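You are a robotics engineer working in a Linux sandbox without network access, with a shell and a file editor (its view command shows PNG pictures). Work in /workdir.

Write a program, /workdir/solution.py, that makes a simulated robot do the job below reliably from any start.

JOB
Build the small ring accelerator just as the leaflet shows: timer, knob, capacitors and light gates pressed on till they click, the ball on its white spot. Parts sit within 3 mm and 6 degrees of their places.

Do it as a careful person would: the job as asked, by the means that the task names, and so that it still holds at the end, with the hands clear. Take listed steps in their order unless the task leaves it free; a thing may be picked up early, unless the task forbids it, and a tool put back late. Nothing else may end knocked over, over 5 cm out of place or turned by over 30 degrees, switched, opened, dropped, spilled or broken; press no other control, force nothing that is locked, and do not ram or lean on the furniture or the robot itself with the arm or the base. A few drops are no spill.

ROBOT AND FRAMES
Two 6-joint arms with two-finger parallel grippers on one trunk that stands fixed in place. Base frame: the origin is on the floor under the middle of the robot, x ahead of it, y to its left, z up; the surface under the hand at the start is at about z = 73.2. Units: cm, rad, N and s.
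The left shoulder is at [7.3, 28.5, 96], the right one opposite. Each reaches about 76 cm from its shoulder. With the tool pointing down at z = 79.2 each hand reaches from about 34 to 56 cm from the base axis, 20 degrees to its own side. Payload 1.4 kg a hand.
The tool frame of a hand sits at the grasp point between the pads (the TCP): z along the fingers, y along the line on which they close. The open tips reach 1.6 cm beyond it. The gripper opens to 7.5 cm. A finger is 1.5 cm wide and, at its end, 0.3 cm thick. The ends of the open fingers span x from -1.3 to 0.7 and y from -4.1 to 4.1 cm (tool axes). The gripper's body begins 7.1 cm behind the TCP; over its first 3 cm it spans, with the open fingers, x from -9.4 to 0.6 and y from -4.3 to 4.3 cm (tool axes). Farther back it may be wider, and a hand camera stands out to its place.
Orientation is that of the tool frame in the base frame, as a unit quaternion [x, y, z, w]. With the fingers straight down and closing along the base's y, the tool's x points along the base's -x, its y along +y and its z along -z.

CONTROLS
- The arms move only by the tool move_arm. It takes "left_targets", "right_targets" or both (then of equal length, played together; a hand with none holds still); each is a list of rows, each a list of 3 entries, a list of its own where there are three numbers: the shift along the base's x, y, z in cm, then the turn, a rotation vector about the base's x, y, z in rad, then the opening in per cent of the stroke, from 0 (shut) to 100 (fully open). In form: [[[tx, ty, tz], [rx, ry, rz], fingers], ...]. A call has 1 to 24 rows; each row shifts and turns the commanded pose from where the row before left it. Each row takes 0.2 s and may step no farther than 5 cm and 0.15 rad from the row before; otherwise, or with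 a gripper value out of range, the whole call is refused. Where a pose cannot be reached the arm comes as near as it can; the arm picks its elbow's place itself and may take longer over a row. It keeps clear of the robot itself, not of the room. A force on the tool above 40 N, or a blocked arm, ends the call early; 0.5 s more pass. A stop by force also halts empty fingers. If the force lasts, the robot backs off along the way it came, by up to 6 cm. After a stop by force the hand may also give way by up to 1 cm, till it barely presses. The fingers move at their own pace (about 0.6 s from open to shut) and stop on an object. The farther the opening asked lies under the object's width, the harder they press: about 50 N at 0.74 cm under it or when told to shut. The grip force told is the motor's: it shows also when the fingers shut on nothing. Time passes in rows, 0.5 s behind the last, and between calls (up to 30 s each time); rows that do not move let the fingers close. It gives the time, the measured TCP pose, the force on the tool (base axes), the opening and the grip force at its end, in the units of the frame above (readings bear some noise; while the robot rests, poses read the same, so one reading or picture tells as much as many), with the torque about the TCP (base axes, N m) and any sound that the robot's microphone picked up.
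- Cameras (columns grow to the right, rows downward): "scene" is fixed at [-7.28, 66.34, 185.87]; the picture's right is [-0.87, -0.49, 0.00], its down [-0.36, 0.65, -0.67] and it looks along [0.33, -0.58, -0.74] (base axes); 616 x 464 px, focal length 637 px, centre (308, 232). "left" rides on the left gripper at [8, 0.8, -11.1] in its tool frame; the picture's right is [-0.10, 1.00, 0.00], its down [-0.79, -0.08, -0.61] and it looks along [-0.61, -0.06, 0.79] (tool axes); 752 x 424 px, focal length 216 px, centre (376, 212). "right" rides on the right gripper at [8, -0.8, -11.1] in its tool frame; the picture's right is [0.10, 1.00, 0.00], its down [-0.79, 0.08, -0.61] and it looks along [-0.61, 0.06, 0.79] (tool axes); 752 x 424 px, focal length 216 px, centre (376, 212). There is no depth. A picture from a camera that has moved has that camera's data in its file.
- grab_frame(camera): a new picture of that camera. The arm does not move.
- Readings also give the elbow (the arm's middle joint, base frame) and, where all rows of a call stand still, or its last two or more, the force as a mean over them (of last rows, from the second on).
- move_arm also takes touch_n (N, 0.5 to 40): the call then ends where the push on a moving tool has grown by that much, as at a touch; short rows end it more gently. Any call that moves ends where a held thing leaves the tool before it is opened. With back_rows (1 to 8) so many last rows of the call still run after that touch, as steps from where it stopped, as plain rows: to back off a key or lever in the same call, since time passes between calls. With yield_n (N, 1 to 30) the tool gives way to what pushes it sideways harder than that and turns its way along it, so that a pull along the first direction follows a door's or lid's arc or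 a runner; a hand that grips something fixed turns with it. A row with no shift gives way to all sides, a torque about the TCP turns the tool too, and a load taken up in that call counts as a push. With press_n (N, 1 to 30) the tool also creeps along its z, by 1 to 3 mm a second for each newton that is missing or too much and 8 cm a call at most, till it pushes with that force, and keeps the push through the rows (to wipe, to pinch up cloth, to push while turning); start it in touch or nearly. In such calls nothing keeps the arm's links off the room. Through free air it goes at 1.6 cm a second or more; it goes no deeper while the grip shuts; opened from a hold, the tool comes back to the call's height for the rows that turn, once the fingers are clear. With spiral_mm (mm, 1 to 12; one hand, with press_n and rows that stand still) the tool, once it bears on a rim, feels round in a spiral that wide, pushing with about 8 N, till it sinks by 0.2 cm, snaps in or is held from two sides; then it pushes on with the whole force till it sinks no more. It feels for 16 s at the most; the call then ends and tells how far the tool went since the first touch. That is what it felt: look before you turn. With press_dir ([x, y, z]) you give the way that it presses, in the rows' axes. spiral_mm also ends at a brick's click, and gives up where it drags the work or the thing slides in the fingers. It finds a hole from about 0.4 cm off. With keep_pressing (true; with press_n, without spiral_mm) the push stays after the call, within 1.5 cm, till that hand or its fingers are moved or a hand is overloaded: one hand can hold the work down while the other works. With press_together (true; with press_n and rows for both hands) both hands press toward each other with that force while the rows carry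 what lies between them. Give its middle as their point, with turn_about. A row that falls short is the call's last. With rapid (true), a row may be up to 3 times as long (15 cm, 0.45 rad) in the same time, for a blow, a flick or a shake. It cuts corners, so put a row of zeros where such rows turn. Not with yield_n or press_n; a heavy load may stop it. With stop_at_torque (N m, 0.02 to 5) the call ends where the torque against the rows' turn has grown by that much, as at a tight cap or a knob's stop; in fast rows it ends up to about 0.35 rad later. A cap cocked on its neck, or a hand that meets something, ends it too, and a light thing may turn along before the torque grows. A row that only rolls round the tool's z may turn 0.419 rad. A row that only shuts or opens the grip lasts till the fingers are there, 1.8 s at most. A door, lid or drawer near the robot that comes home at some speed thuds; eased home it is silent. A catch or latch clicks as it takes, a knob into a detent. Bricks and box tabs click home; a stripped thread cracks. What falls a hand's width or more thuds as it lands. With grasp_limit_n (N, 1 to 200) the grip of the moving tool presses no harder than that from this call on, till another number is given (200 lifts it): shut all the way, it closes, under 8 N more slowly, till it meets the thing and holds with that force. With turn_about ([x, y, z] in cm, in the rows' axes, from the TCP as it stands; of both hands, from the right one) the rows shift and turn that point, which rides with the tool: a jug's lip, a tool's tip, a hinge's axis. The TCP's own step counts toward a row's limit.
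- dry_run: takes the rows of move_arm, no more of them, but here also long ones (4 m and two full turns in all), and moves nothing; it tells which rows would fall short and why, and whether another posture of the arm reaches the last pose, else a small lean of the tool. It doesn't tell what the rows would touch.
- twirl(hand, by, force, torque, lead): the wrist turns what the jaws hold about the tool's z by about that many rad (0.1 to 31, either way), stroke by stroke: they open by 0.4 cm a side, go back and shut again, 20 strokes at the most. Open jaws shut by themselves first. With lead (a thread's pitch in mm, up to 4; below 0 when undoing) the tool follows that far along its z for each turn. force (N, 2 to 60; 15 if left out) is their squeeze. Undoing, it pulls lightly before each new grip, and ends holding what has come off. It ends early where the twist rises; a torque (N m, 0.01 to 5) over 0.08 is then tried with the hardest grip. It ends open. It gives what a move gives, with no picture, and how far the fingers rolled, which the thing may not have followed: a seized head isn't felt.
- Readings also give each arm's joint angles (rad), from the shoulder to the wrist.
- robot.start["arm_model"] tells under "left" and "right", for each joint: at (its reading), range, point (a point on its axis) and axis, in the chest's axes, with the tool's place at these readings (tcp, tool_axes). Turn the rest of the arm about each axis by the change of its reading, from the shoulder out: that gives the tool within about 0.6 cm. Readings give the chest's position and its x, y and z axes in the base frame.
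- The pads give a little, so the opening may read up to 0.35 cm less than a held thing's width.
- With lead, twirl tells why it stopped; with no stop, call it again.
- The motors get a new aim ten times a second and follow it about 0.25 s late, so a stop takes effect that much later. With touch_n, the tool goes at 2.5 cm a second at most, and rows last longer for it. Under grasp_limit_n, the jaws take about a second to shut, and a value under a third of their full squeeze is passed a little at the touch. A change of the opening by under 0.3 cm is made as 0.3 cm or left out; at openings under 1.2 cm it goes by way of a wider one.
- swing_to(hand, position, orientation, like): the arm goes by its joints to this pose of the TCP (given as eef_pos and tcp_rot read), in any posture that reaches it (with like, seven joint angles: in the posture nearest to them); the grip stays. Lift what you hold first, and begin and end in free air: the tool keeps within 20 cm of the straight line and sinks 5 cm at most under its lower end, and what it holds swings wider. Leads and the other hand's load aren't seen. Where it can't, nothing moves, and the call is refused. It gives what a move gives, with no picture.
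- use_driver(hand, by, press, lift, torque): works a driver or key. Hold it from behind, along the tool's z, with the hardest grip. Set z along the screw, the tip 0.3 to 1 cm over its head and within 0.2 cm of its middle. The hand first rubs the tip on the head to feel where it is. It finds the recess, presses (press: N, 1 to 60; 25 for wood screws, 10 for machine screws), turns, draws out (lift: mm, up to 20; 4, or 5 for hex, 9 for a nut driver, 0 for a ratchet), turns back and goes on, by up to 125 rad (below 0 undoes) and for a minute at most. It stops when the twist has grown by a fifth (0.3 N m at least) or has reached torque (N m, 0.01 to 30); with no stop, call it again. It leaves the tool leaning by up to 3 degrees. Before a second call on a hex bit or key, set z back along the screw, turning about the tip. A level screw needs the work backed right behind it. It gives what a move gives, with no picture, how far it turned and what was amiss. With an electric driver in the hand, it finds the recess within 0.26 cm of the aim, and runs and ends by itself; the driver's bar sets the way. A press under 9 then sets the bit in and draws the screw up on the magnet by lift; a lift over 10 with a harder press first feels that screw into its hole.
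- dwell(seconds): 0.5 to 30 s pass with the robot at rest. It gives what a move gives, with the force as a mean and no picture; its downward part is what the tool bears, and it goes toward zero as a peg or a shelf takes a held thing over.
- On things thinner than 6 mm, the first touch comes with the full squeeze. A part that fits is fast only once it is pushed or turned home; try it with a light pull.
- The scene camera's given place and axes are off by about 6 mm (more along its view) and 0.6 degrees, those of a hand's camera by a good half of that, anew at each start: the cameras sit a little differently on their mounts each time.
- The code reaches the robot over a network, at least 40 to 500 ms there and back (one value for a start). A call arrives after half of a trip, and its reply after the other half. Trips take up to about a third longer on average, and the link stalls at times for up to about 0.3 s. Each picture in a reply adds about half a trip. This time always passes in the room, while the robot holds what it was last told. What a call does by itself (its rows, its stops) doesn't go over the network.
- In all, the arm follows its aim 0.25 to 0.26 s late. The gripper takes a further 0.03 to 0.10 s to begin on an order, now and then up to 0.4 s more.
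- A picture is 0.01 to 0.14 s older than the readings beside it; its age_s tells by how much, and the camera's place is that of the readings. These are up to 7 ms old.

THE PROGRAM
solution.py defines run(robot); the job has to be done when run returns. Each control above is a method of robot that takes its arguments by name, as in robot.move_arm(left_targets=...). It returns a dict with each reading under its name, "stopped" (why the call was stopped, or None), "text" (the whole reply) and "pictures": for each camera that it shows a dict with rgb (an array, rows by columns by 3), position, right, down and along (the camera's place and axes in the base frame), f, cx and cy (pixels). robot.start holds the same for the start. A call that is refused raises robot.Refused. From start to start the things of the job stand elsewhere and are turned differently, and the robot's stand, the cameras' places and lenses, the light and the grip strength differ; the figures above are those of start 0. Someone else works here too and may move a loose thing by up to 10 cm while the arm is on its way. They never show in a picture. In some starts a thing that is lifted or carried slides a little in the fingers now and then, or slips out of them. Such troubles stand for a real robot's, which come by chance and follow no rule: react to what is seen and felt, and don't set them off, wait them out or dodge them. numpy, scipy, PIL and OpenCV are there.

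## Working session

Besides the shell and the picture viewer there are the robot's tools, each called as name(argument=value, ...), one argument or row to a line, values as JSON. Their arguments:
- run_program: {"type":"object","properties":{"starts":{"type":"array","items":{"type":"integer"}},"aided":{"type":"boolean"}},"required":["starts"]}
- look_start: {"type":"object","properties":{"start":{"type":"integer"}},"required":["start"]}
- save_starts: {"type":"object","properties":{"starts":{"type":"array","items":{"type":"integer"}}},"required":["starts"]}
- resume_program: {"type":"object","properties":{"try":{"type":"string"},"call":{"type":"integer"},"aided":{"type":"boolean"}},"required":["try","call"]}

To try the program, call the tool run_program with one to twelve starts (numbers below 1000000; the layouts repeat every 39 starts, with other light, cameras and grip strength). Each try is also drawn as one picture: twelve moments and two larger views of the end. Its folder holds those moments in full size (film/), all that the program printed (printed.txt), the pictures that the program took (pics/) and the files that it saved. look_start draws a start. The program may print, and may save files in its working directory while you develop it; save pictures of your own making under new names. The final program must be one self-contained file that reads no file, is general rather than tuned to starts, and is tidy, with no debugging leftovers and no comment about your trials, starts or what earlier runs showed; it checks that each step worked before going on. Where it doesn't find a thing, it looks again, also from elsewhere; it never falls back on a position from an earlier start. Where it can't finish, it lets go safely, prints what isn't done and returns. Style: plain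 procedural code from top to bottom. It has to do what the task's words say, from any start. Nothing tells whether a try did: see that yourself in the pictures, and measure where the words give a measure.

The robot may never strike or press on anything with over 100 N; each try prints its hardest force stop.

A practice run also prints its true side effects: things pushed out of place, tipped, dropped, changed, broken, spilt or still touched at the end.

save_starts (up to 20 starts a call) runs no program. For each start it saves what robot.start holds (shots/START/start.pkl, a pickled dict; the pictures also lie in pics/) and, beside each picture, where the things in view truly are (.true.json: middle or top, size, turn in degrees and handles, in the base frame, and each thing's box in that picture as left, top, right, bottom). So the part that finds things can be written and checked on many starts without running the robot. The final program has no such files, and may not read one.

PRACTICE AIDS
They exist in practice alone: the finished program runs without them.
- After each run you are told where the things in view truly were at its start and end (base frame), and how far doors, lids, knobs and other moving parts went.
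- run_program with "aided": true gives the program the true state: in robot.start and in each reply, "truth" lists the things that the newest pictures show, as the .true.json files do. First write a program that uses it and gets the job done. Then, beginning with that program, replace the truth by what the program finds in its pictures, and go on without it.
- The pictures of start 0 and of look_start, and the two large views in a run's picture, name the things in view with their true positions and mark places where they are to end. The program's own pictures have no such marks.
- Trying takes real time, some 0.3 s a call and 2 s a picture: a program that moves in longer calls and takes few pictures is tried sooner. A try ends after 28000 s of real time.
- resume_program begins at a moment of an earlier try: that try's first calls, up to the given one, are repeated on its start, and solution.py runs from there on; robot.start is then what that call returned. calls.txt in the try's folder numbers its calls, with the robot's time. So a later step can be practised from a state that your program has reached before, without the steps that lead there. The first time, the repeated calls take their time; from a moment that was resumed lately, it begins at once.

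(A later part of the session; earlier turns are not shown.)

```bash
cd /workdir && cat src/7_act.py src/8_run.py
```

```text
# ---------------------------------------------------------------- keeping track of the parts

BY_SIZE = [BLUE_COIL, ORANGE_COIL, TIMER, CAPACITOR, CURVE, CLIP, DISC, GATE, KNOB, BALL]


def gather(views):
    for view, part in itertools.product(views, lost_parts()):
        if part.kind is BALL and BALL.name in world.upset and not loose(ORANGE_COIL):
            search_track(view, part)
    for kind in BY_SIZE:
        collect(views, kind)
    for part, view in itertools.product(world.parts, views):
        if part.kind is CAPACITOR and part.pose is not None and part.top_known < 1:
            note_print(view, part)


def seek(kinds, spots):
    """Looks at one spot after another, each from its direction, while parts of these kinds are lost."""
    for x, y, direction in spots:
        if not any(part.kind in kinds for part in lost_parts()):
            return
        with suppress(Trouble):
            gather([look_at(np.array([x, y, MAT_TOP + 1]), 22, direction)])


def seek_nearby():
    """Looks for parts that have just been lost, round where they were last."""
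    for part in lost_parts():
        if part.last is not None:
            seek([part.kind], [(*part.last[:2], direction) for direction in ((0, 0, -1), (0, 0.6, -1), (0, -0.6, -1))])
            part.last = None


def seek_everywhere(kinds):
    front, back, right, left = world.mat
    ys = sorted(np.linspace(right + 10, left - 6, 6), key=lambda y: -y if kinds[0] in (CURVE, CLIP) else y)
    seek(kinds, [(x, y, direction) for direction in ((0.2, 0, -1), (0.3, 0.6, -1), (0.3, -0.6, -1))
                 for side in (ys[:3], ys[3:]) for x in (back + 3, front + 7, (front + back) / 2) for y in side])


def survey():
    """Finds the board, calibrates both arms on it, and finds the mat, the fixtures and the parts."""
    find_board()
    views = []
    for arm in world.arms[::-1]:
        views += calibrate(arm, 7)
    x, y, _ = world.state[BOARD.slot]
    for arm in world.arms:
        for ahead, aside in ((-7, 26), (13, 26), (13, 44), (-7, 44)):
            with suppress(Trouble):
                views.insert(0, look_at(np.array([x + ahead, y - arm.side * aside, MAT_TOP]), 26, arms=[arm]))
                track_board(views[0])
    for view in views:
        view.pose = camera_at(view.arm, view.q)
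    world.mat = find_mat(views)
    world.leaflet, world.spools = find_fixtures(views)
    world.fixed = fixed_relief()
    world.parts = [Record(kind=kind, pose=None, last=None, place=None, blame=0, stops=0, failures=0, vain_pushes=[])
                   for kind in BY_SIZE for _ in kind.places or [None]]
    gather(views)
    for kinds in ([CURVE, CLIP], [kind for kind in STEPS if kind not in (CURVE, CLIP)]):
        seek_everywhere(kinds)


def laid_down(kind, T):
    """The resting pose nearest to T."""
    rest = max(kind.rests, key=lambda rest: rest[2, :3] @ T[2, :3])
    R, (x, y, _) = T @ inverse(rest), middle_of(kind, T)
    return shift(x, y, ground_height(x, y)) @ turn("z", np.arctan2(R[1, 0] - R[0, 1], R[0, 0] + R[1, 1])) @ rest


def lose(part, T):
    part.last, part.pose = middle_of(part.kind, T), None


def recheck(view, part, thorough):
    """Fits a loose part afresh near where it was; if thorough, in whichever way it may lie there."""
    kind, back = part.kind, inverse(view.pose)
    middle = middle_of(kind, back @ part.pose)
    evidence, screens = setting(view, part, back @ part.pose)
    T, reach = laid_down(kind, part.pose), int(view.focal / middle[2]) + 1
    starts = [slid(view, kind, T, likeness(view, kind, back @ T, evidence, reach)[1]), part.pose]
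    fit = max((fit_resting(view, kind, start, evidence, screens) for start in starts[:1 + thorough]), key=lambda f: f.merit)
    if thorough:
        other = search_part(view, kind, evidence, project(view, middle), reach, screens, fit.match < 0.62 or kind.name in world.upset)
        if other and other.merit > fit.merit + 0.02:
            return other
    return fit


def update(part, fit):
    """Takes over a new fit, keeping what is known of a capacitor's top."""
    along = part.pose[:3, 2] @ fit.pose[:3, 2]
    part.pose, part.doubt = fit.pose, fit.doubt
    if part.kind is CAPACITOR and along < -0.8:
        swap_ends(part)
    elif along < 0.8:
        part.top_known = 0.0
    usual = part.kind.rests[:part.kind.usual_rests] @ part.kind.twins[:, None]
    if (usual[..., 2, :3] @ fit.pose[2, :3]).max() < 0.8:
        world.upset.add(part.kind.name)


def review(view, target):
    """Brings the target and its neighbours up to date; those that are not there count as lost."""
    if target.kind is BALL and target.pose[2, 3] > BOARD_TOP + 2 and search_track(view, target) is not None:
        return
    track_mat(view, screens_of(view, surroundings(view)))
    centre = middle_of(target.kind, target.pose)
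    near = [part for part in world.parts if part.pose is not None and norm(middle_of(part.kind, part.pose) - centre) < 16]
    for part in sorted(near, key=lambda part: part is target):
        if part is target or shows(view, middle_of(part.kind, part.pose)):
            fit = recheck(view, part, part is target)
            note("  recheck", part.kind.name, part is target, fit.match, fit.score, stride(part.pose, fit.pose) * [10, 10, 10, 57, 57, 57])
            if part is target: show("hover", view, part.kind.shape, Record(pose=inverse(view.pose) @ fit.pose, score=fit.match))
            if fit.match > (max(0.58 - 0.03 * part.failures, 0.43) if part is target else 0.72) and fit.score > 0.42:
                update(part, fit)
            elif part is target or fit.match < 0.2:
                lose(part, part.pose)
    gather([view])


def find_top(part):
    """Looks at the ends of a capacitor till it is clear which one bears the print."""
    for side in (1, -1, 1, -1):
        if part.pose is not None and part.top_known < 0.3:
            review(look_at(middle_of(part.kind, part.pose), 17, side * part.pose[:3, 2] + [0, 0, -0.9]), part)


# ---------------------------------------------------------------- taking and setting down

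def holds(arm, width):
    return abs(arm.opening - width + 0.1) < 0.55


def above(arm, T, height):
    """The pose so far above T, or as far as the arm can go."""
    poses = shift(z=height * np.array([1, 0.75, 0.5, 0.35])) @ T
    return poses[(slack(joints_for(arm, poses)) > 0.02).argmax()]


def approach(move):
    """Looks at the part from above its grasp, and makes sure that the planned move still suits."""
    arm, part, before = move.arm, move.part, move.part.pose
    withdraw(arm)
    arm.grip = min(move.width + move.play, STROKE)
    travel(arm, above(arm, part.pose @ move.grasp @ move.skew, 5))
    review(snap(arm), part)
    if part.pose is None:
        raise Trouble("the part is not where it was")
    twin = min(part.kind.twins, key=lambda twin: norm(gap(before, part.pose @ twin)[3:]))
    part.pose, part.doubt = part.pose @ twin, restated(part.doubt, inverse(twin))
    T = part.pose @ move.grasp @ move.skew
    room = headroom(widened(relief(part), 0.2), carry(T, hand_cloud(arm, arm.grip)))
    if norm(gap(before, part.pose) * [1, 1, 1, 6, 6, 6]) > 2 or room < 0.02 or slack(joints_for(arm, T)) < -0.05:
        raise Trouble("the grasp does not suit the part as it lies")


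def take(move):
    """Grips the part and notes how it sits in the hand."""
    arm, part, grasp = move.arm, move.part, move.grasp @ move.skew
    T = part.pose @ grasp
    settle(arm, shift(z=tool_now(arm)[2, 3] - T[2, 3]) @ T, 2, 0.4, 2)
    if lower(arm, T, 0, 0.8):
        ease(arm, arm.free_lag)
        if tool_now(arm)[2, 3] > T[2, 3] + 0.35:
            raise Trouble("the fingers have met something")
    settle(arm, T, 2, 0.2, 2)
    view = snap(arm)
    seen = inverse(view.pose) @ part.pose
    fit = refit(view, part, seen, part.doubt + spread(0.05, 0.3 * DEG), resting_doubt(part.kind, part.pose, 0.4), [seen])
    show("grasp", view, part.kind.shape, fit)
    if fit.match < 0.35 and fit.score < 0.4 or fit.score < 0.2:
        if part.failures < 3:
            raise Trouble("the part does not show between the fingers")
        # Other parts may hide it from so low down; then it is left to the fingers to tell.
        fit = Record(pose=seen, doubt=part.doubt + spread(0.15, 2 * DEG))
    part.pose = view.pose @ fit.pose
    settle(arm, part.pose @ grasp, 2, 0.24, 4, 0.9)
    if part.kind is BALL and part.pose[2, 3] > BOARD_TOP + 2:
        # In the track, the tips reach the ball's middle only when they touch the walls.
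        lower(arm, part.pose @ grasp, -0.7, 0.3)
        ease(arm, arm.free_lag)
    set_grip(arm, 0)
    note("  shut", arm.opening, world.reply[arm.name + "_finger_force"], gap(grasp, inverse(part.pose) @ tool_now(arm)) * [10, 10, 10, 57, 57, 57])
    if not holds(arm, move.width):
        set_grip(arm, move.width + move.play)
        raise Trouble("the fingers have not shut on the part")
    # The pads centre the part between them and turn it to lie flat on them.
    offset = gap(move.grasp, inverse(part.pose) @ tool_now(arm)) * [1, 0, 1, 0, 1, 0]
    arm.in_hand = arm.usual_hold = inverse(move.grasp @ nudge(offset))
    seating = spread((0.04, 0.06, 0.04), np.array([1.2, 1.2, 2.2]) * DEG) * (1 + 30 * (move.play > PLAY["take"]))
    arm.hold_doubt = fit.doubt + restated(seating, move.grasp @ shift(z=1))
    arm.load, arm.width, arm.origin, part.pose = part, move.width, part.pose, None


def leave_shelf(arm):
    """Brings a part that has lain under the robot's shelf out from there."""
    x, y, _ = carry(tool_now(arm) @ arm.in_hand, arm.load.kind.shape.points).T
    depth = SHELF_EDGE + 2 - x[abs(y) < SHELF_HALF + 2].min(initial=np.inf)
    if depth > 0:
        T = shift(z=3.8) @ tool_now(arm)
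        glide(arm, T)
        glide(arm, shift(x=depth) @ T)


def swung_fit(view, fit):
    """A clearly better fit of the part in the hand, swung far round between the pads, if there is one."""
    arm, kind = view.arm, view.arm.load.kind
    pads = inverse(calibration(arm)[1]) @ shift(z=0.8)
    evidence, screens = setting(view, arm.load, fit.pose, 0.5)
    poses = [pads @ shift(x, 0, z) @ turn("y", angle * DEG) @ shift(z=-0.8) @ arm.usual_hold
             for angle in range(-90, 91, 15) for x in (-0.7, 0, 0.7) for z in (-0.7, 0, 0.7)]
    for T in sorted(poses, key=lambda T: -likeness(view, kind, T, evidence, 3)[0])[:6]:
        doubt = restated(spread((0.4, 0.04, 0.4), np.array([1.5, 10, 1.5]) * DEG), inverse(T) @ pads)
        other = fit_part(view, kind, T, doubt, evidence, screens)
        if other.match > 0.6 and other.merit > fit.merit + (0 if fit.match > 0.6 else 0.25):
            fit, other.shifted = other, True
    return fit


def study_load(view):
    """Fits the part in the hand, allowing for it having slid the way its weight pulls, now or when it was lifted."""
    arm, hold = view.arm, view.arm.usual_hold
    if not holds(arm, arm.width):
        raise Trouble("the part has left the fingers")
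    mount, pads = calibration(arm)[1], shift(z=1)
    downs = np.c_[[-arm.origin[2, :3], -(tool_now(arm) @ hold)[2, :3]], np.zeros((2, 3))]
    tight = arm.hold_doubt + 0.1 ** 2 * downs.T @ downs
    swing = restated(spread((0.1, 0.04, 0.1), np.array([1.5, 6, 1.5]) * DEG), inverse(hold) @ pads)
    wide = arm.hold_doubt + 0.4 ** 2 * downs.T @ downs + swing
    starts = [inverse(mount) @ pads @ turn("y", angle * DEG) @ inverse(pads) @ hold @ nudge(slide * downs.mean(0))
              for angle in (0, -9, 9) for slide in (0, 0.3, 0.6)]
    fit = refit(view, arm.load, starts[0], tight, wide, starts)
    if fit.match < 0.5:
        fit = swung_fit(view, fit)
    show("hand", view, arm.load.kind.shape, fit)
    arm.in_hand = mount @ fit.pose
    if fit.shifted:
        note("  SLID", gap(hold, arm.in_hand) * [10, 10, 10, 57, 57, 57])
        arm.usual_hold, arm.hold_doubt = arm.in_hand, 2 * fit.doubt


def tool_for(arm, end):
    """The tool pose that brings the part in the hand to a pose close by."""
    T = end @ inverse(arm.in_hand)
    if norm(gap(tool_now(arm), T)[3:]) > 20 * DEG:
        raise Trouble("the part has turned in the fingers")
    return T


def let_go(arm):
    """Opens the fingers as wide as there is room for, and draws them up."""
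    part, T, heights = arm.load, tool_now(arm), widened(relief(), 0.2)
    plays = [play for play in (1.8, 1.3, 0.9) if headroom(heights, carry(T, hand_cloud(arm, arm.width + play))) > 0]
    set_grip(arm, arm.width + max(plays, default=PLAY["place"]))
    part.pose, arm.load = T @ arm.in_hand, None
    withdraw(arm, 4)


def set_down(arm, end):
    """Sets the part in the hand down on the table."""
    part = arm.load
    travel(arm, above(arm, end @ inverse(arm.in_hand), 2.5))
    view = snap(arm)
    track_mat(view, screens_of(view, surroundings(view)))
    study_load(view)
    T = tool_for(arm, end)
    if headroom(relief(), carry(T, hand_cloud(arm, arm.opening))) < -0.35:
        raise Trouble("the hand would come down before the part")
    if not lower(arm, T, 0.6, 0.8):
        settle(arm, shift(z=0.6) @ T, 5, 0.25, 3)
        lower(arm, T, -0.8, 0.3, 0.15)
    ease(arm, arm.free_lag)
    note("  set down", stride(tool_now(arm), T) * [10, 10, 10, 57, 57, 57])
    if tool_now(arm)[2, 3] > T[2, 3] + 0.95:
        raise Trouble("something lies under the part")
    let_go(arm)
    part.pose = laid_down(part.kind, part.pose)
    part.stops += 1


def push(part):
    """Pushes a part that no grasp suits a little way along the table with the tips of the shut fingers."""
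    kind, middle = part.kind, middle_of(part.kind, part.pose)
    plan = None if kind is BALL else plan_push(part)
    if plan is None:
        review(look_at(middle, 17), part)
        raise Trouble("no grasp suits the part")
    arm, T, way = plan
    note("MOVE drag", kind.name, arm.name, middle, way, T[:3, 2], T[:3, 0], carry(T, [(0, 0, FINGER_TIP)])[0] - middle)
    withdraw(arm)
    set_grip(arm, 0)
    travel(arm, above(arm, T, 3))
    review(snap(arm), part)
    if part.pose is None or norm(middle_of(kind, part.pose) - middle) > 1.5:
        return
    T = shift(*middle_of(kind, part.pose) - middle) @ T
    settle(arm, shift(z=height_over(arm, T)) @ T, 1, 0.2, 3)
    on_top = carry(T, [(0, 0, FINGER_TIP)])[0, 2] > middle[2]
    lower(arm, T, -0.7 if on_top else -0.3, 0.5)
    T, first = pose(np.r_[T[:2, 3], tool_now(arm)[2, 3]], T[:3, :3]), lag(arm)
    for share in np.linspace(0.25, 1, 4):
        if glide(arm, shift(*share * way) @ T) or norm((lag(arm) - first)[:3]) > 2.5:
            break
        note("  dragged", stride(T, tool_now(arm)) * [10, 10, 10, 57, 57, 57], arm.force)
    ease(arm, arm.free_lag)
    part.pose = shift(*0.5 * (tool_now(arm) - T)[:2, 3]) @ part.pose
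    withdraw(arm, 3)
    review(look_at(middle_of(kind, part.pose), 17), part)
    stayed = part.pose is not None and norm(middle_of(kind, part.pose) - middle) < 1.2
    part.vain_pushes = part.vain_pushes + [way] if stayed else []


def recover(arm):
    """After trouble, leaves the hand empty and clear of the work."""
    wait(0.5)
    part = arm.load
    for choose in (stop_for_load, lambda arm: arm.origin):
        try:
            if arm.load is not None and holds(arm, arm.width):
                set_down(arm, choose(arm))
        except Trouble as trouble:
            note("TROUBLE in recovery", trouble)
    if arm.load is not None:
        T = tool_now(arm)
        if holds(arm, arm.width):
            glide(arm, shift(z=MAT_TOP - T[2, 3]) @ T, touch_n=8)
            set_grip(arm, arm.width + PLAY["take"])
        world.upset.add(part.kind.name)
        lose(part, T @ arm.in_hand)
        arm.load = None
    if not arm.parked:
        withdraw(arm)


# ---------------------------------------------------------------- building

def board_in(view):
    """The board's pose as this view shows it."""
    screens = screens_of(view, surroundings(view, built=False))[2:]
    fit = track_board(view, screens)
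    if fit is None:
        unsettle(BOARD, 0.4, 1.5 * DEG)
        fit = track_board(view, screens) or search_board(view)
    if fit is None:
        world.board_lost = True
        raise Trouble("the board is not where it was")
    return view.pose @ fit.pose


def sight(move):
    """The tool pose that puts the part in the hand on its place, by a picture of both."""
    view = snap(move.arm)
    study_load(view)
    return tool_for(move.arm, board_in(view) @ move.place @ move.twin)


def height_over(arm, T):
    return tool_now(arm)[2, 3] - T[2, 3]


def learn_from_touch(arm, T):
    """Corrects the hold and the tool's goal by the height at which the part has met a rim.

    A picture is least sure along its line of sight, so that is where the error is put.
    """
    error = min(height_over(arm, T) - arm.load.kind.rims, key=abs)
    if not 0.07 < abs(error) < 0.45:
        return T
    sight_line = arm.in_hand[:3, 3] - calibration(arm)[1][:3, 3]
    change = shift(*sight_line * (error - 0.07 * np.sign(error)) / max(-T[2, :3] @ sight_line, 5))
    arm.in_hand, arm.usual_hold = change @ arm.in_hand, change @ arm.usual_hold
    return T @ inverse(change)


def feel_in(arm, T, floor, depth):
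    """Circles about the goal, ever wider, with the command so far below the tool, till the part has sunk to a height."""
    radius, goal = 0.35, T
    for _ in range(12):
        height = height_over(arm, T)
        if world.clicked or height < floor or radius > 0.85:
            return
        step = stride(tool_now(arm), goal).clip(-0.3, 0.3)
        step[2] = arm.free_lag[2] - depth - lag(arm)[2]
        circle(arm, step, radius)
        note("   circled", radius, stride(tool_now(arm), T) * [10, 10, 10, 57, 57, 57], "lag", (lag(arm) - arm.free_lag)[:3] * 10, arm.force)
        radius += 0.12
        if height - height_over(arm, T) > 0.15:
            radius, goal = 0.3, pose(tool_now(arm)[:3, 3], T[:3, :3])


def press_home(arm, T, force):
    """Pushes ever harder, keeping the tool upright, till the part clicks."""
    while not world.clicked and arm.force[2] < force and arm.free_lag[2] - lag(arm)[2] < 7 and height_over(arm, T) > -0.7:
        note("   press", stride(tool_now(arm), T) * [10, 10, 10, 57, 57, 57], "lag", (lag(arm) - arm.free_lag)[:3] * 10, arm.force)
        if send(arm, [stride(tool_now(arm), pose(tool_now(arm)[:3, 3] - [0, 0, 0.7], T[:3, :3])), np.zeros(6)]):
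            break
    note("   pressed", world.clicked, stride(tool_now(arm), T) * [10, 10, 10, 57, 57, 57], arm.force)


def draw_out(arm, T, height):
    """Lifts a part that has not gone home, shaking it loose if it jams; tells whether it has come free."""
    for radius in (0.3, 0.5, 0.5):
        if not rise(arm, max(height - height_over(arm, T), 0.3)):
            return True
        circle(arm, np.array([0, 0, 0.9, 0, 0, 0]), radius)
        ease(arm, arm.free_lag)
    return False


def insert(move):
    """Brings the part in the hand onto its place, and gives the tool's goal; the part is still held afterwards."""
    arm, kind = move.arm, move.part.kind
    size, hover, seated = 0.8 * kind.radius, kind.engage + kind.drop + 0.35, kind.drop + 0.3
    aside = shift(*move.end[:3, 0] * kind.berth)
    travel(arm, above(arm, move.end @ move.twin @ inverse(arm.in_hand), hover + 1.2))
    T = sight(move)
    settle(arm, aside @ shift(z=hover + 0.9) @ T, size, 0.25, 3)
    free = True
    for attempt, force in enumerate((26, 29, 32, 35)):
        if free and not lower(arm, aside @ T, hover + 0.2, 0.5):
            T = sight(move)
            settle(arm, aside @ shift(z=hover) @ T, size, 0.07, 6)
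            if not (kind.berth and lower(arm, aside @ T, kind.engage - 0.5, 0.3)):
                lower(arm, T, -0.6, 0.3, min(kind.engage, PIN_HEIGHT) - 0.4)
        note("  held at", stride(tool_now(arm), T) * [10, 10, 10, 57, 57, 57], world.clicked)
        if not world.clicked and seated < height_over(arm, T) < hover + 0.1:
            T = learn_from_touch(arm, T)
            # A capacitor needs a push from its socket's rim on, so a light touch does not find the socket.
            if kind is not CAPACITOR:
                feel_in(arm, T, seated, 0.35)
            elif attempt:
                feel_in(arm, T, 0.45, 1.3)
            note("  felt", stride(tool_now(arm), T) * [10, 10, 10, 57, 57, 57], world.clicked, arm.force)
        if kind.clicks and height_over(arm, T) < (hover + 0.1 if kind is CAPACITOR else max(seated, kind.engage - 0.45)):
            press_home(arm, T, force)
        sunk = height_over(arm, T) < max(seated, 0.6)
        ease(arm, arm.free_lag)
        if world.clicked if kind.clicks else sunk:
            return T
        T = sight(move)
        note("  stuck", stride(tool_now(arm), T) * [10, 10, 10, 57, 57, 57])
        free = draw_out(arm, T, hover + 0.7)
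    if free:
        raise Trouble("the part does not go onto its place")


def cage_ball(arm, T):
    """Lets the ball drop into the track and come to rest between the barely opened fingers."""
    settle(arm, shift(z=height_over(arm, T)) @ T, 0.5, 0.07, 6)
    set_grip(arm, arm.width + 0.25)
    wait(1)
    note("  caged", arm.opening, stride(tool_now(arm), T) * [10, 10, 10, 57, 57, 57])


def assign(part, place):
    """Counts a part as built in on a place or, without one, as loose."""
    part.pose, part.place = None, place
    built = [(other.kind.shape, other.place) for other in world.parts if other.place is not None]
    world.built = joined([(BARE_BOARD, shift())] + built)


def check_seat(view, part):
    """A part that the view does not show on its place is loose again, where it lies."""
    T = inverse(view.pose) @ board_in(view) @ part.place
    fit = refit(view, part, T, spread(0.05, 0.7 * DEG), spread(0.5, 8 * DEG), [T, T @ shift(z=0.6)])
    show("seat", view, part.kind.shape, fit)
    note("  seat", fit.match, fit.score, gap(T, fit.pose) * [10, 10, 10, 57, 57, 57])
    if fit.match < 0.4 or norm(gap(T, fit.pose) * [1, 1, 1, 3, 3, 1]) > 0.35:
        assign(part, None)
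        part.pose, part.doubt = view.pose @ fit.pose, fit.doubt
        raise Trouble("the part does not sit on its place")


def check_ball(view, ball):
    """The ball is loose again unless it shows on its spot, in this view or else in one from the side."""
    spot = ball.place
    assign(ball, None)
    lose(ball, board_pose() @ spot)
    for side in (0, 1, -1):
        found = search_track(look_at(ball.last, 17, 0.6 * side * board_pose()[:3, 1] - [0, 0, 1]) if side else view, ball)
        if found is not None and norm((found - spot)[:2, 3]) < 0.17:
            return assign(ball, spot)
        if found is not None and side:
            break
    world.upset.add(BALL.name)
    raise Trouble("the ball does not lie on its spot")


def build_in(move):
    """Puts the part in the hand on its place. A click vouches for it; all others are looked at."""
    world.clicked = False
    try:
        T = insert(move)
        if move.part.kind is BALL:
            cage_ball(move.arm, T)
    except Trouble:
        if not (move.part.kind.clicks and world.clicked):
            raise
    let_go(move.arm)
    assign(move.part, move.place)
    if move.part.kind is BALL:
        check_ball(snap(move.arm), move.part)
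    elif not (move.part.kind.clicks and world.clicked):
        check_seat(snap(move.arm), move.part)


def perform(move):
    part = move.part
    note("MOVE", part.kind.name, move.arm.name, middle_of(part.kind, part.pose), move.width, move.play, "to", move.end[:3, 3], move.place is not None, move.cost, (part.pose @ move.grasp)[:3, 2])
    part.blame = part.blame + part.failures * blame_for(move)
    approach(move)
    take(move)
    leave_shelf(move.arm)
    if move.place is None:
        set_down(move.arm, move.end @ move.twin)
    else:
        build_in(move)
    part.blame = 0


def advance(part):
    """One move toward building a part in."""
    part.failures += 1
    if part.kind is CAPACITOR:
        find_top(part)
    if part.pose is None:
        return
    move = plan_move(part, free_places(part.kind))
    if move is None:
        other = in_the_way(part)
        move = other and plan_move(other, [])
    if move is None or move.play > PLAY["take"] and part.failures % 4 == 3:
        push(part)
    else:
        perform(move)
    part.failures -= 1


def loose(kind):
    return [part for part in world.parts if part.kind is kind and part.place is None]


def build(kind):
    """Builds in all parts of a kind, taking each up afresh after trouble."""
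    for _ in range(16 + 8 * len(kind.places)):
        if not loose(kind):
            return
        try:
            if world.board_lost:
                find_board()
            seek_nearby()
            found = [part for part in loose(kind) if part.pose is not None]
            if found:
                advance(min(found, key=lambda part: (part.failures, -part.stops, norm(part.pose[:2, 3] - board_pose()[:2, 3]))))
            else:
                seek_everywhere([kind])
                world.upset.update(part.kind.name for part in lost_parts() if part.kind is kind)
        except Trouble as trouble:
            note("TROUBLE", trouble)
            for arm in world.arms:
                recover(arm)
        if checkpoint(kind): return


# ---------------------------------------------------------------- the job

def prepare():
    """Surveys the table, and starts over if that fails."""
    for _ in range(2):
        try:
            return survey()
        except Trouble as trouble:
            note("TROUBLE", trouble)
            for arm in world.arms:
                recover(arm)
    survey()


def finish():
    """Leaves both hands empty and clear of the work."""
    for step, arm in itertools.product((recover, park), world.arms):
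        try:
            step(arm)
        except (Trouble, world.robot.Refused) as trouble:
            print(f"The {arm.name} hand may not be clear: {trouble}.")


def run(robot):
    set_up(robot)
    try:
        prepare()
        save_world()
        for kind in STEPS:
            build(kind)
            if loose(kind):
                break
    except (Trouble, robot.Refused) as trouble:
        print(f"Stopped: {trouble}.")
    finally:
        finish()
    missing = [part.kind.name for part in world.parts if part.kind.places and part.place is None]
    if missing or not world.parts:
        print("Not built in:", ", ".join(missing) or "all parts")
    else:
        print("The accelerator is built.")
```

```bash
cd /workdir && cat src/4_find.py
```

```text
# ---------------------------------------------------------------- finding things by colour
# A colour is three ranges: of log(red / green), of log(blue / green) and of log brightness,
# after the picture has been balanced on the mat.

MAT_COLOUR = np.array([68, 90, 77]) / 255
COLOURS = {"mat": ((-0.55, -0.15), (-0.35, -0.04), (-2.4, 0)), "lime": ((-2, -0.55), (-2, -0.25), (-2, 1)),
           "blue": ((-2, -0.2), (0.24, 2), (-3, 1)), "purple": ((0.08, 1), (0.22, 2), (-3, 1)),
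           "red": ((0.5, 3), (-0.46, 0.3), (-3, 1)), "orange": ((0.38, 1.1), (-3, -0.42), (-3, 1)),
           "yellow": ((-0.12, 0.34), (-3, -0.66), (-3, 1)), "grey": ((-0.2, 0.04), (0.02, 0.25), (-2.2, -0.3)),
           "dark": ((-0.15, 0.28), (-0.13, 0.25), (-5, -1.3)), "pale": ((-0.13, 0.075), (-0.08, 0.09), (-0.95, 1)),
           "table": ((0.07, 0.3), (-0.27, -0.06), (-1.2, 1))}
DULL = ("grey", "dark", "pale")


def colour_mask(view, colour, shadow=0.0):
    """The pixels of a colour, which may lie in a shadow so deep."""
    if view.shades is None:
        logs = np.log(cv2.GaussianBlur(view.light, (0, 0), 0.6) + 0.002) / 2.2
        red, green, blue = np.moveaxis(logs, 2, 0)
        mat = (abs(green - red - 0.3) < 0.15) & (abs(green - blue - 0.17) < 0.12)
        if mat.sum() > 6000:
            view.arm.balance = (np.log(MAT_COLOUR) - np.median(logs[mat][::7], 0)).astype(np.float32)
        logs += view.arm.balance
        view.shades = np.dstack([logs[..., 0] - logs[..., 1], logs[..., 2] - logs[..., 1], logs.max(2)])
    low, high = np.transpose(COLOURS[colour])
    return cv2.inRange(view.shades, low - [0, 0, shadow], high) > 0


def seen_share(views, colour, unseen=0.0):
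    """For each cell of the table, the share of the views that show this colour there."""
    maps = [ground_map(view, colour_mask(view, colour).astype(np.uint8), MAT_TOP) for view in views]
    hits, looks = sum(found * shown.astype(int) for found, shown in maps), sum(shown.astype(int) for _, shown in maps)
    return np.where(looks, hits / np.maximum(looks, 1), unseen).astype(np.float32)


def find_mat(views):
    """Finds the mat, calibrates on its edges, and gives its front, back, right and left limit."""
    size = [round(2 * half / CELL) | 1 for half in MAT_HALF]
    cover = cv2.blur(seen_share(views, "mat", 0.5), size, borderType=cv2.BORDER_CONSTANT)
    at = np.unravel_index(cover.argmax(), cover.shape)
    world.state[MAT.slot] = GROUND_X[at], GROUND_Y[at], 0
    if sum(track_mat(view, screens_of(view, [])) for view in views) < 3:
        raise Trouble("the mat is not to be found")
    for view in views:
        view.pose = camera_at(view.arm, view.q)
    return [middle + side * half for middle, half in zip(world.state[MAT.slot], MAT_HALF) for side in (-1, 1)]


def find_fixtures(views):
    """The foot of the leaflet and the middles of the spools on either side of it."""
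    behind = (GROUND_X > world.mat[1] - 2) & (GROUND_X < world.mat[1] + 24)
    white, table = seen_share(views, "pale"), seen_share(views, "table")

    def foot(x, y):
        face, before = (x > 0) & (x < 3) & (abs(y) < 21), (x < 0) & (x > -3) & (abs(y) < 21)
        return balanced(face, before | ((x > -1) & (x < 2) & (abs(abs(y) - 22.5) < 1.5)))

    _, leaflet = best_place(white, foot, np.arange(-16, 17, 2) * DEG, behind & (GROUND_X < world.mat[1] + 14))
    spools = []
    for side in (-1, 1):
        beside = behind & (side * (GROUND_Y - leaflet[1, 3]) > 28) & (GROUND_X > world.mat[1] + 9)
        beside &= (GROUND_Y > world.mat[2]) & (GROUND_Y < world.mat[3] + 5)
        spools.append(best_place(1 - table.clip(0, 0.5) * 2, lambda x, y: balanced(
            (x < 2) & (np.hypot(x, y) < 10), (x < 2) & (abs(np.hypot(x, y) - 11.5) < 1.5)), [0], beside)[1])
    return leaflet, spools


def on_mat(x, y, margin=0.0):
    x0, y0, yaw = world.state[MAT.slot]
    x, y = x - x0, y - y0
    return (abs(x + yaw * y) < MAT_HALF[0] - margin) & (abs(y - yaw * x) < MAT_HALF[1] - margin)


def on_board(x, y, margin=0.0):
    return (abs(carry(inverse(board_pose()), [(x, y, 0)])[0, :2]) + margin < BOARD_HALF).all()


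def ground_height(x, y):
    """The height of what lies under a part: the board with what is built on it, the mat or the bare table."""
    if on_board(x, y):
        around = np.linspace(-0.4, 0.4, 3)
        return np.median(heights_of(world.built, board_pose(), *np.meshgrid(x + around, y + around)).clip(BOARD_TOP))
    return MAT_TOP if on_mat(x, y, -0.5) else MAT_TOP - MAT_THICKNESS


def middle_of(kind, T):
    return carry(T, [kind.middle])[..., 0, :]


def resting_doubt(kind, T, length):
    """What is known of a part that lies about near this pose, as a covariance in its own frame."""
    x, y, z = middle_of(kind, T)
    if on_board(x, y, -0.8 * kind.radius):
        height, tilt = 0.7, 12 * DEG
    elif on_mat(x, y, -kind.radius) and not on_mat(x, y, kind.radius):
        height, tilt = 0.2, 4 * DEG
    else:
        height, tilt = 0.15, 0.8 * DEG
    return restated(spread((length, length, height), (tilt, tilt, 15 * DEG)), inverse(T) @ shift(x, y, z))


def silhouette(view, kind, T):
    """Where a part with pose T in the camera's frame shows its colour and where it does not, and their corner."""
    pixels = project(view, carry(T, np.concatenate(kind.shape.solids))).clip(-200, view.size + 200)
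    rim = int(np.clip(0.45 * view.focal / middle_of(kind, T)[2], 3, 7))
    corner = np.floor(pixels.min(0)).astype(int) - rim - 1
    size = np.ceil(pixels.max(0)).astype(int) + rim + 2 - corner
    mask = convex_mask(view, kind.shape.solids, T, np.zeros(size[::-1], np.uint8), 1, corner)
    mask[(grown(mask, rim) > 0) & (mask == 0)] = 2
    for patch, normal in kind.shape.patches:
        if normal is None or (T[:3, :3] @ normal) @ carry(T, patch)[0] < 0:
            convex_mask(view, [patch], T, mask, 0 if normal is None else 2, corner)
    return (mask == 1).astype(np.float32), (mask == 2).astype(np.float32), corner


def evidence_of(view, colour, unknown, shadow=0.0):
    """1 where the picture shows the colour, 0 where it does not, and in between where it cannot tell."""
    return np.where(unknown, 0.45, colour_mask(view, colour, shadow)).astype(np.float32)


def likeness(view, kind, T, evidence, reach):
    """How well a part's silhouette fits the colour when it may slide by some pixels, and by which it slides."""
    if middle_of(kind, T)[2] < 4:
        return 0.0, np.zeros(2)
    body, rim, corner = silhouette(view, kind, T)
    window = cv2.warpAffine(evidence, np.c_[np.eye(2), reach - corner].astype(float), np.add(body.shape[::-1], 2 * reach).tolist(),
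                            flags=cv2.INTER_NEAREST, borderValue=0.45)
    extra = cv2.matchTemplate((window == 1).astype(np.float32), rim, cv2.TM_CCORR)
    scores = cv2.matchTemplate(window, body, cv2.TM_CCORR) / (body.sum() + extra + 1)
    return float(scores.max()), np.array(np.unravel_index(scores.argmax(), scores.shape))[::-1] - reach


def point_under(view, pixel, z):
    ray = view.pose[:3, :3] @ np.r_[(pixel - view.centre) / view.focal, 1]
    return view.pose[:3, 3] + ray * (z - view.pose[2, 3]) / min(ray[2], -1e-3)


def slid(view, kind, T, pixels):
    """The pose, moved along the table so that it shows so many pixels away."""
    middle = middle_of(kind, T)
    there = point_under(view, project(view, carry(inverse(view.pose), [middle]))[0] + pixels, middle[2])
    return shift(*(there - middle)) @ T


def colour_candidates(view, kind, evidence, edges, reach):
    """Where the part's colour ends, across each sample of its silhouette."""
    body, rim, corner = silhouette(view, kind, edges.pose)
    near = edges.pixels[:, None] - corner + np.array([[-2], [2]]) * edges.normals[:, None]
    inward = pixels_at(body, near) * pixels_at(rim, near)[:, ::-1]
    steps = np.arange(-reach - 3, reach + 3.01)
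    profile = pixels_at(evidence, edges.pixels[:, None] + steps[:, None] * edges.normals[:, None])
    fall = (profile[:, :-4] + profile[:, 1:-3] - profile[:, 3:-1] - profile[:, 4:]) / 2
    return peaks((inward[:, :1] - inward[:, 1:]) * fall - 0.6, steps[2:-2], 2.0)


def lamp_vote(view, kind, T):
    """1 if the red lamp of a light gate shows where this pose has it, -1 if it ought to but does not."""
    lamp = carry(T, [(0, 0, 2.85)])[0]
    pixel = project(view, lamp)
    if kind is not GATE or unit(lamp) @ T[:3, 2] > -0.15 or not inside(view, pixel, 4):
        return 0
    u, v = pixel.round().astype(int)
    red, blue, _ = np.moveaxis(view.shades[v - 2:v + 3, u - 2:u + 3], 2, 0)
    return 0 if gripper_mask(view)[v, u] else 1 if (red + blue.clip(None, 0)).max() > 0.25 else -1


def fit_finely(view, kind, T, doubt, evidence, screens, search, start=None):
    """Fits a part's edges, and adds the covariance, how well the colour matches, and the merit on the whole."""
    fit = fit_edges(view, kind.shape, T, doubt, screens, search, start, blur=0.4)
    fit.doubt = np.linalg.inv(np.linalg.inv(doubt) + fit.information)
    fit.match = likeness(view, kind, fit.pose, evidence, 1)[0]
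    fit.merit = fit.match + 0.4 * fit.score + 0.06 * lamp_vote(view, kind, fit.pose)
    return fit


def fit_part(view, kind, T, doubt, evidence, screens, start=None):
    """Fits a part near pose T in the camera's frame: roughly by its colour, then finely by its edges."""
    scale = view.focal / max(middle_of(kind, T)[2], 5)
    search = [(int(reach * scale) + 3, reach * scale / 2 + 1) for reach in (0.9, 0.4)]
    rough = fit_edges(view, kind.shape, T, doubt, (), search, start, partial(colour_candidates, view, kind, evidence), 0.5)
    return fit_finely(view, kind, T, doubt, evidence, screens, NARROW, rough.pose)


def fit_resting(view, kind, T, evidence, screens):
    """Fits a part that lies about near pose T."""
    fit = fit_part(view, kind, inverse(view.pose) @ T, resting_doubt(kind, T, 1.0), evidence, screens)
    fit.pose = view.pose @ fit.pose
    return fit


def search_part(view, kind, evidence, pixel, reach, screens, any_rest):
    """The best of all ways in which a part may lie near a pixel."""
    back, found = inverse(view.pose), []
    for rests in (kind.rests[:kind.usual_rests], kind.rests[kind.usual_rests:] if any_rest else []):
        tries = []
        for rest in rests:
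            x, y, _ = point_under(view, pixel, MAT_TOP + middle_of(kind, rest)[2])
            yaws = np.arange(0, 360 / (len(kind.twins) if abs(rest[2, 2]) > 0.9 else 1), 15) * DEG
            poses = shift(x, y, ground_height(x, y)) @ turn("z", yaws) @ rest
            matches, slides = zip(*(likeness(view, kind, back @ T, evidence, reach) for T in poses))
            best = matches >= np.maximum(np.roll(matches, 1), np.roll(matches, -1)).clip(0.35)
            tries += [(matches[k], slid(view, kind, poses[k], slides[k])) for k in np.flatnonzero(best)]
        fits = [fit_resting(view, kind, T, evidence, screens) for _, T in sorted(tries, key=lambda t: -t[0])[:5]]
        for fit in fits:
            fit.merit -= 0.05 * bool(found)
        found += fits
        if found and max(fit.match for fit in found) > 0.8:
            break
    return max(found, key=lambda fit: fit.merit, default=None)


def surroundings(view, part=None, built=True):
    """The kinds of the parts other than this one, each with its pose in the camera's frame."""
    poses = [board_pose() @ other.place if built and other.place is not None else
             tool_at(view.arm, view.q) @ view.arm.in_hand if other is view.arm.load else other.pose for other in world.parts]
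    return [(other.kind, inverse(view.pose) @ T) for other, T in zip(world.parts, poses) if other is not part and T is not None]


def screens_of(view, parts):
    """The gripper, the board and these parts, as shapes with poses in the camera's frame."""
    return [gripper_screen(view), (BARE_BOARD, inverse(view.pose) @ board_pose())] + [(kind.shape, T) for kind, T in parts]


def covered(view, parts, colour=None, before=np.inf):
    """The pixels hidden by the gripper, and by fittings and parts that may have this colour or lie nearer than a distance."""
    mask = np.zeros(view.size[::-1], np.uint8)
    things = [(BARE_BOARD.solids[1:], colour in DULL, inverse(view.pose) @ board_pose())]
    for solids, alike, T in things + [(kind.shape.solids, kind.colour == colour, T) for kind, T in parts]:
        convex_mask(view, [solid for solid in solids if alike or norm(carry(T, solid).mean(0)) < before], T, mask)
    return (grown(mask, 2) > 0) | gripper_mask(view)


def setting(view, part, T, shadow=0.0):
    """For a part near pose T in the camera's frame: the evidence of its colour, and the screens that may hide it."""
    kind, middle = part.kind, middle_of(part.kind, T)
    near = [(other, at) for other, at in surroundings(view, part)
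            if norm(np.cross(middle_of(other, at), unit(middle))) < other.radius + 2 * kind.radius + 1]
    # Areas of its colour that are much larger than the part are a background, against which it does not show.
    size = int(2.6 * kind.radius * view.focal / max(middle[2], 5)) | 1
    background = cv2.morphologyEx(colour_mask(view, kind.colour).astype(np.uint8), cv2.MORPH_OPEN, np.ones((size, size))) > 0
    return evidence_of(view, kind.colour, covered(view, near, kind.colour, norm(middle)) | background, shadow), screens_of(view, near)


def refit(view, part, T, tight, wide, starts):
    """Fits a part within a tight covariance of pose T in the camera's frame, unless it has clearly shifted."""
    kind, (evidence, screens) = part.kind, setting(view, part, T, 0.5)
    kept = fit_finely(view, kind, T, tight, evidence, screens, MEDIUM[1:])
    fits = [fit_finely(view, kind, T, wide, evidence, screens, MEDIUM[1:], start) for start in starts]
    fits += [fit_part(view, kind, T, wide, evidence, screens, start) for start in starts[::3]]
    in_view = max(kept.support, 1e-3) / max(kept.score, 1e-3)

    def merit(fit):
        step = gap(T, fit.pose)
        return 0.7 * fit.match + min(fit.support / in_view, 1) + (0.15 if fit is kept else -0.02 * step @ np.linalg.solve(wide, step))

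    best = max([kept, *fits], key=merit)
    best.shifted = best is not kept
    note("   refit", kept.match, kept.score, gap(T, kept.pose) * [10, 10, 10, 57, 57, 57], "free", max(map(merit, fits)) - merit(kept), gap(T, max(fits, key=merit).pose) * [10, 10, 10, 57, 57, 57])
    return best


def search_track(view, ball):
    """Takes over the ball's pose if the view shows it anywhere in the track; gives that pose on the board."""
    board = track_board(view, screens_of(view, surroundings(view, built=False))[2:])
    if board is None:
        return None
    others = surroundings(view, ball)
    poses, screens = board.pose @ TRACK_LINE, screens_of(view, others)
    tops = carry(poses, [(0, 0, 0.35)])[:, 0]
    free = (tops[:, 2] > 4) & (tops[:, 2] < 28) & inside(view, project(view, tops), 10)
    for screen, at in screens:
        free &= ~hidden(screen, inverse(at)[:3, 3], carry(inverse(at), tops), 0.05)
    evidence = (colour_mask(view, BALL.colour) & ~covered(view, others, BALL.colour, 0)).astype(np.float32)
    matches = np.array([likeness(view, BALL, T, evidence, 1)[0] if seen else 0 for T, seen in zip(poses, free)])
    best = np.flatnonzero(matches >= np.maximum(np.roll(matches, 1), np.roll(matches, -1)).clip(0.25))
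    fits = [fit_finely(view, BALL, T, spread((0.3, 0.06, 0.04), 0.01), evidence, screens, NARROW) for T in poses[best]]
    for fit, place in zip(fits, TRACK_LINE[best]):
        # Gleams on the grey track look much like the ball; near its spot the track is orange.
        fit.score += 0.12 * (norm((place - BALL.places[0])[:2, 3]) < 1.3)
    fit = max(fits, key=lambda fit: fit.score + 0.3 * fit.match, default=None)
    note("  in track", fit and (round(fit.match, 2), round(float(fit.score), 2), (inverse(board.pose) @ fit.pose)[:3, 3]))
    if fit is None or fit.match < 0.3 or fit.score < 0.65:
        return None
    show("track", view, BALL.shape, fit)
    ball.pose, ball.doubt = view.pose @ fit.pose, fit.doubt
    return inverse(board.pose) @ fit.pose


def may_lie_at(x, y):
    """Whether a part can lie there, on the table before or between the fixtures."""
    front, back, right, left = world.mat
    cell = ((np.array([x, y]) - RELIEF_CORNER) / GRAIN).astype(int).clip(0, np.subtract(RELIEF_SIZE, 1))
    return front - 3 < x < back + 20 and right - 3.5 < y < left + 6 + 0.4 * (x - front) and (world.fixed[tuple(cell)] < 77 or x < back)


def in_sight(eye, spot, heights=None):
    """Whether the fixtures, or all things in a relief, leave the view from the eye to a spot free."""
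    return headroom(world.fixed if heights is None else heights, np.linspace(eye, spot + 3 * unit(eye - spot), 30, axis=-2)) > 0


def sightings(view, kind, steepness):
    """Parts of a kind that the view shows apart from the known ones, at no flatter an angle than this."""
    # A part that has been dropped may lie on others, and is looked for where its colour stands out from theirs.
    plain = []
    if kind.name in world.upset and kind in (CLIP, GATE, BALL):
        plain = [BLUE_COIL, ORANGE_COIL] + [CURVE, TIMER, CAPACITOR] * (kind is CLIP)
    evidence = evidence_of(view, kind.colour, covered(view, [known for known in surroundings(view) if known[0] not in plain]))
    _, _, boxes, centres = cv2.connectedComponentsWithStats(
        cv2.morphologyEx((evidence == 1).astype(np.uint8), cv2.MORPH_CLOSE, np.ones((3, 3))))
    found = []
    for (_, _, width, height, area), centre in zip(boxes[1:], centres[1:]):
        spot = point_under(view, centre, MAT_TOP + 1)
        ray = spot - view.pose[:3, 3]
        scale = view.focal / (ray @ view.pose[:3, 2])
        if -unit(ray)[2] < steepness or scale < 9 * steepness - 1.5 or not may_lie_at(*spot[:2]):
            continue
        size = kind.radius * scale
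        if 0.25 < area / size ** 2 < 12 and in_sight(view.pose[:3, 3], spot):
            reach = int(0.3 * size + abs(max(width, height) / 2 - 0.8 * size)) + 2
            fit = search_part(view, kind, evidence, centre, reach, [gripper_screen(view)], kind.name in world.upset)
            if fit and fit.match > 0.5 and fit.score > 0.3:
                show("seen_" + kind.colour, view, kind.shape, Record(pose=inverse(view.pose) @ fit.pose, score=fit.match))
                found.append(fit)
    return found


def shows(view, spot):
    seen = carry(inverse(view.pose), [spot])[0]
    pixel = project(view, seen)
    return (seen[2] > 4 and inside(view, pixel, 15) and not gripper_mask(view)[tuple(pixel[::-1].astype(int))]
            and in_sight(view.pose[:3, 3], spot))


def agreement(views, kind, T):
    """How well the three best views bear out that a part lies there."""
    ranked = []
    for view in views:
        if shows(view, middle_of(kind, T)):
            ranked.append((norm(middle_of(kind, T) - view.pose[:3, 3]) ** 2 / (view.pose[2, 3] - MAT_TOP), view))
    matches = [likeness(view, kind, inverse(view.pose) @ T, evidence_of(view, kind.colour, gripper_mask(view)), 3)[0]
               for _, view in sorted(ranked, key=lambda pair: pair[0])[:3]]
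    return np.mean(matches + matches[:1]) if matches else 0.0


def swap_ends(capacitor):
    flip = shift(z=3.4) @ turn("x", PI)
    capacitor.pose, capacitor.doubt = capacitor.pose @ flip, restated(capacitor.doubt, flip)


def note_print(view, part):
    """Weighs which end of a capacitor bears the print, which is its top, and turns its pose to suit."""
    T, red = inverse(view.pose) @ part.pose, colour_mask(view, "red")
    x, y = (grid.ravel() for grid in np.meshgrid(np.linspace(-0.55, 0.55, 9), np.linspace(-1.3, 1.3, 19)))
    for z, side in ((3.4, 1), (0, -1)):
        points = carry(T, np.c_[x, y, np.full(len(x), z)])
        pixels = project(view, points)
        facing = -side * unit(points.mean(0)) @ T[:3, 2]
        if facing > 0.3 and points[:, 2].min() > 3 and inside(view, pixels).all():
            u, v = pixels.round().astype(int).T
            if not covered(view, surroundings(view, part), "red", norm(points.mean(0)))[v, u].any():
                printed = np.clip((0.85 - red[v, u].mean()) / 0.15, -1, 1)
                part.top_known += side * printed * (facing * view.focal / points[0, 2] / 10) ** 2
    if part.top_known < 0:
        part.top_known *= -1
        swap_ends(part)


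def lost_parts():
    return [part for part in world.parts
            if part.pose is None and part.place is None and all(arm.load is not part for arm in world.arms)]


def collect(views, kind):
    """Gives poses to those parts of a kind that have none, as far as the views show them."""
    for steepness, least in ((0.8, 0.72), (0.62, 0.68), (0.62, 0.55), (0.4, 0.55)):
        for view in views:
            missing = [part for part in lost_parts() if part.kind is kind]
            if not missing:
                return
            fits = sightings(view, kind, steepness)
            for fit in fits:
                fit.match = agreement(views, kind, fit.pose)
                note("seen", kind.name, middle_of(kind, fit.pose), round(fit.merit, 2), round(fit.match, 2))
            for part, fit in zip(missing, sorted((fit for fit in fits if fit.match > least), key=lambda fit: -fit.match)):
                middle = middle_of(kind, fit.pose)
                if all(other.pose is None or norm(middle_of(other.kind, other.pose) - middle) > 1.5 for other in world.parts):
                    part.pose, part.doubt, part.top_known = fit.pose, fit.doubt, 0.0
                    if part.last is None or norm(middle - part.last) > 2:
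                        part.blame = 0
                    note("found", kind.name, middle_of(kind, fit.pose), fit.match)
```

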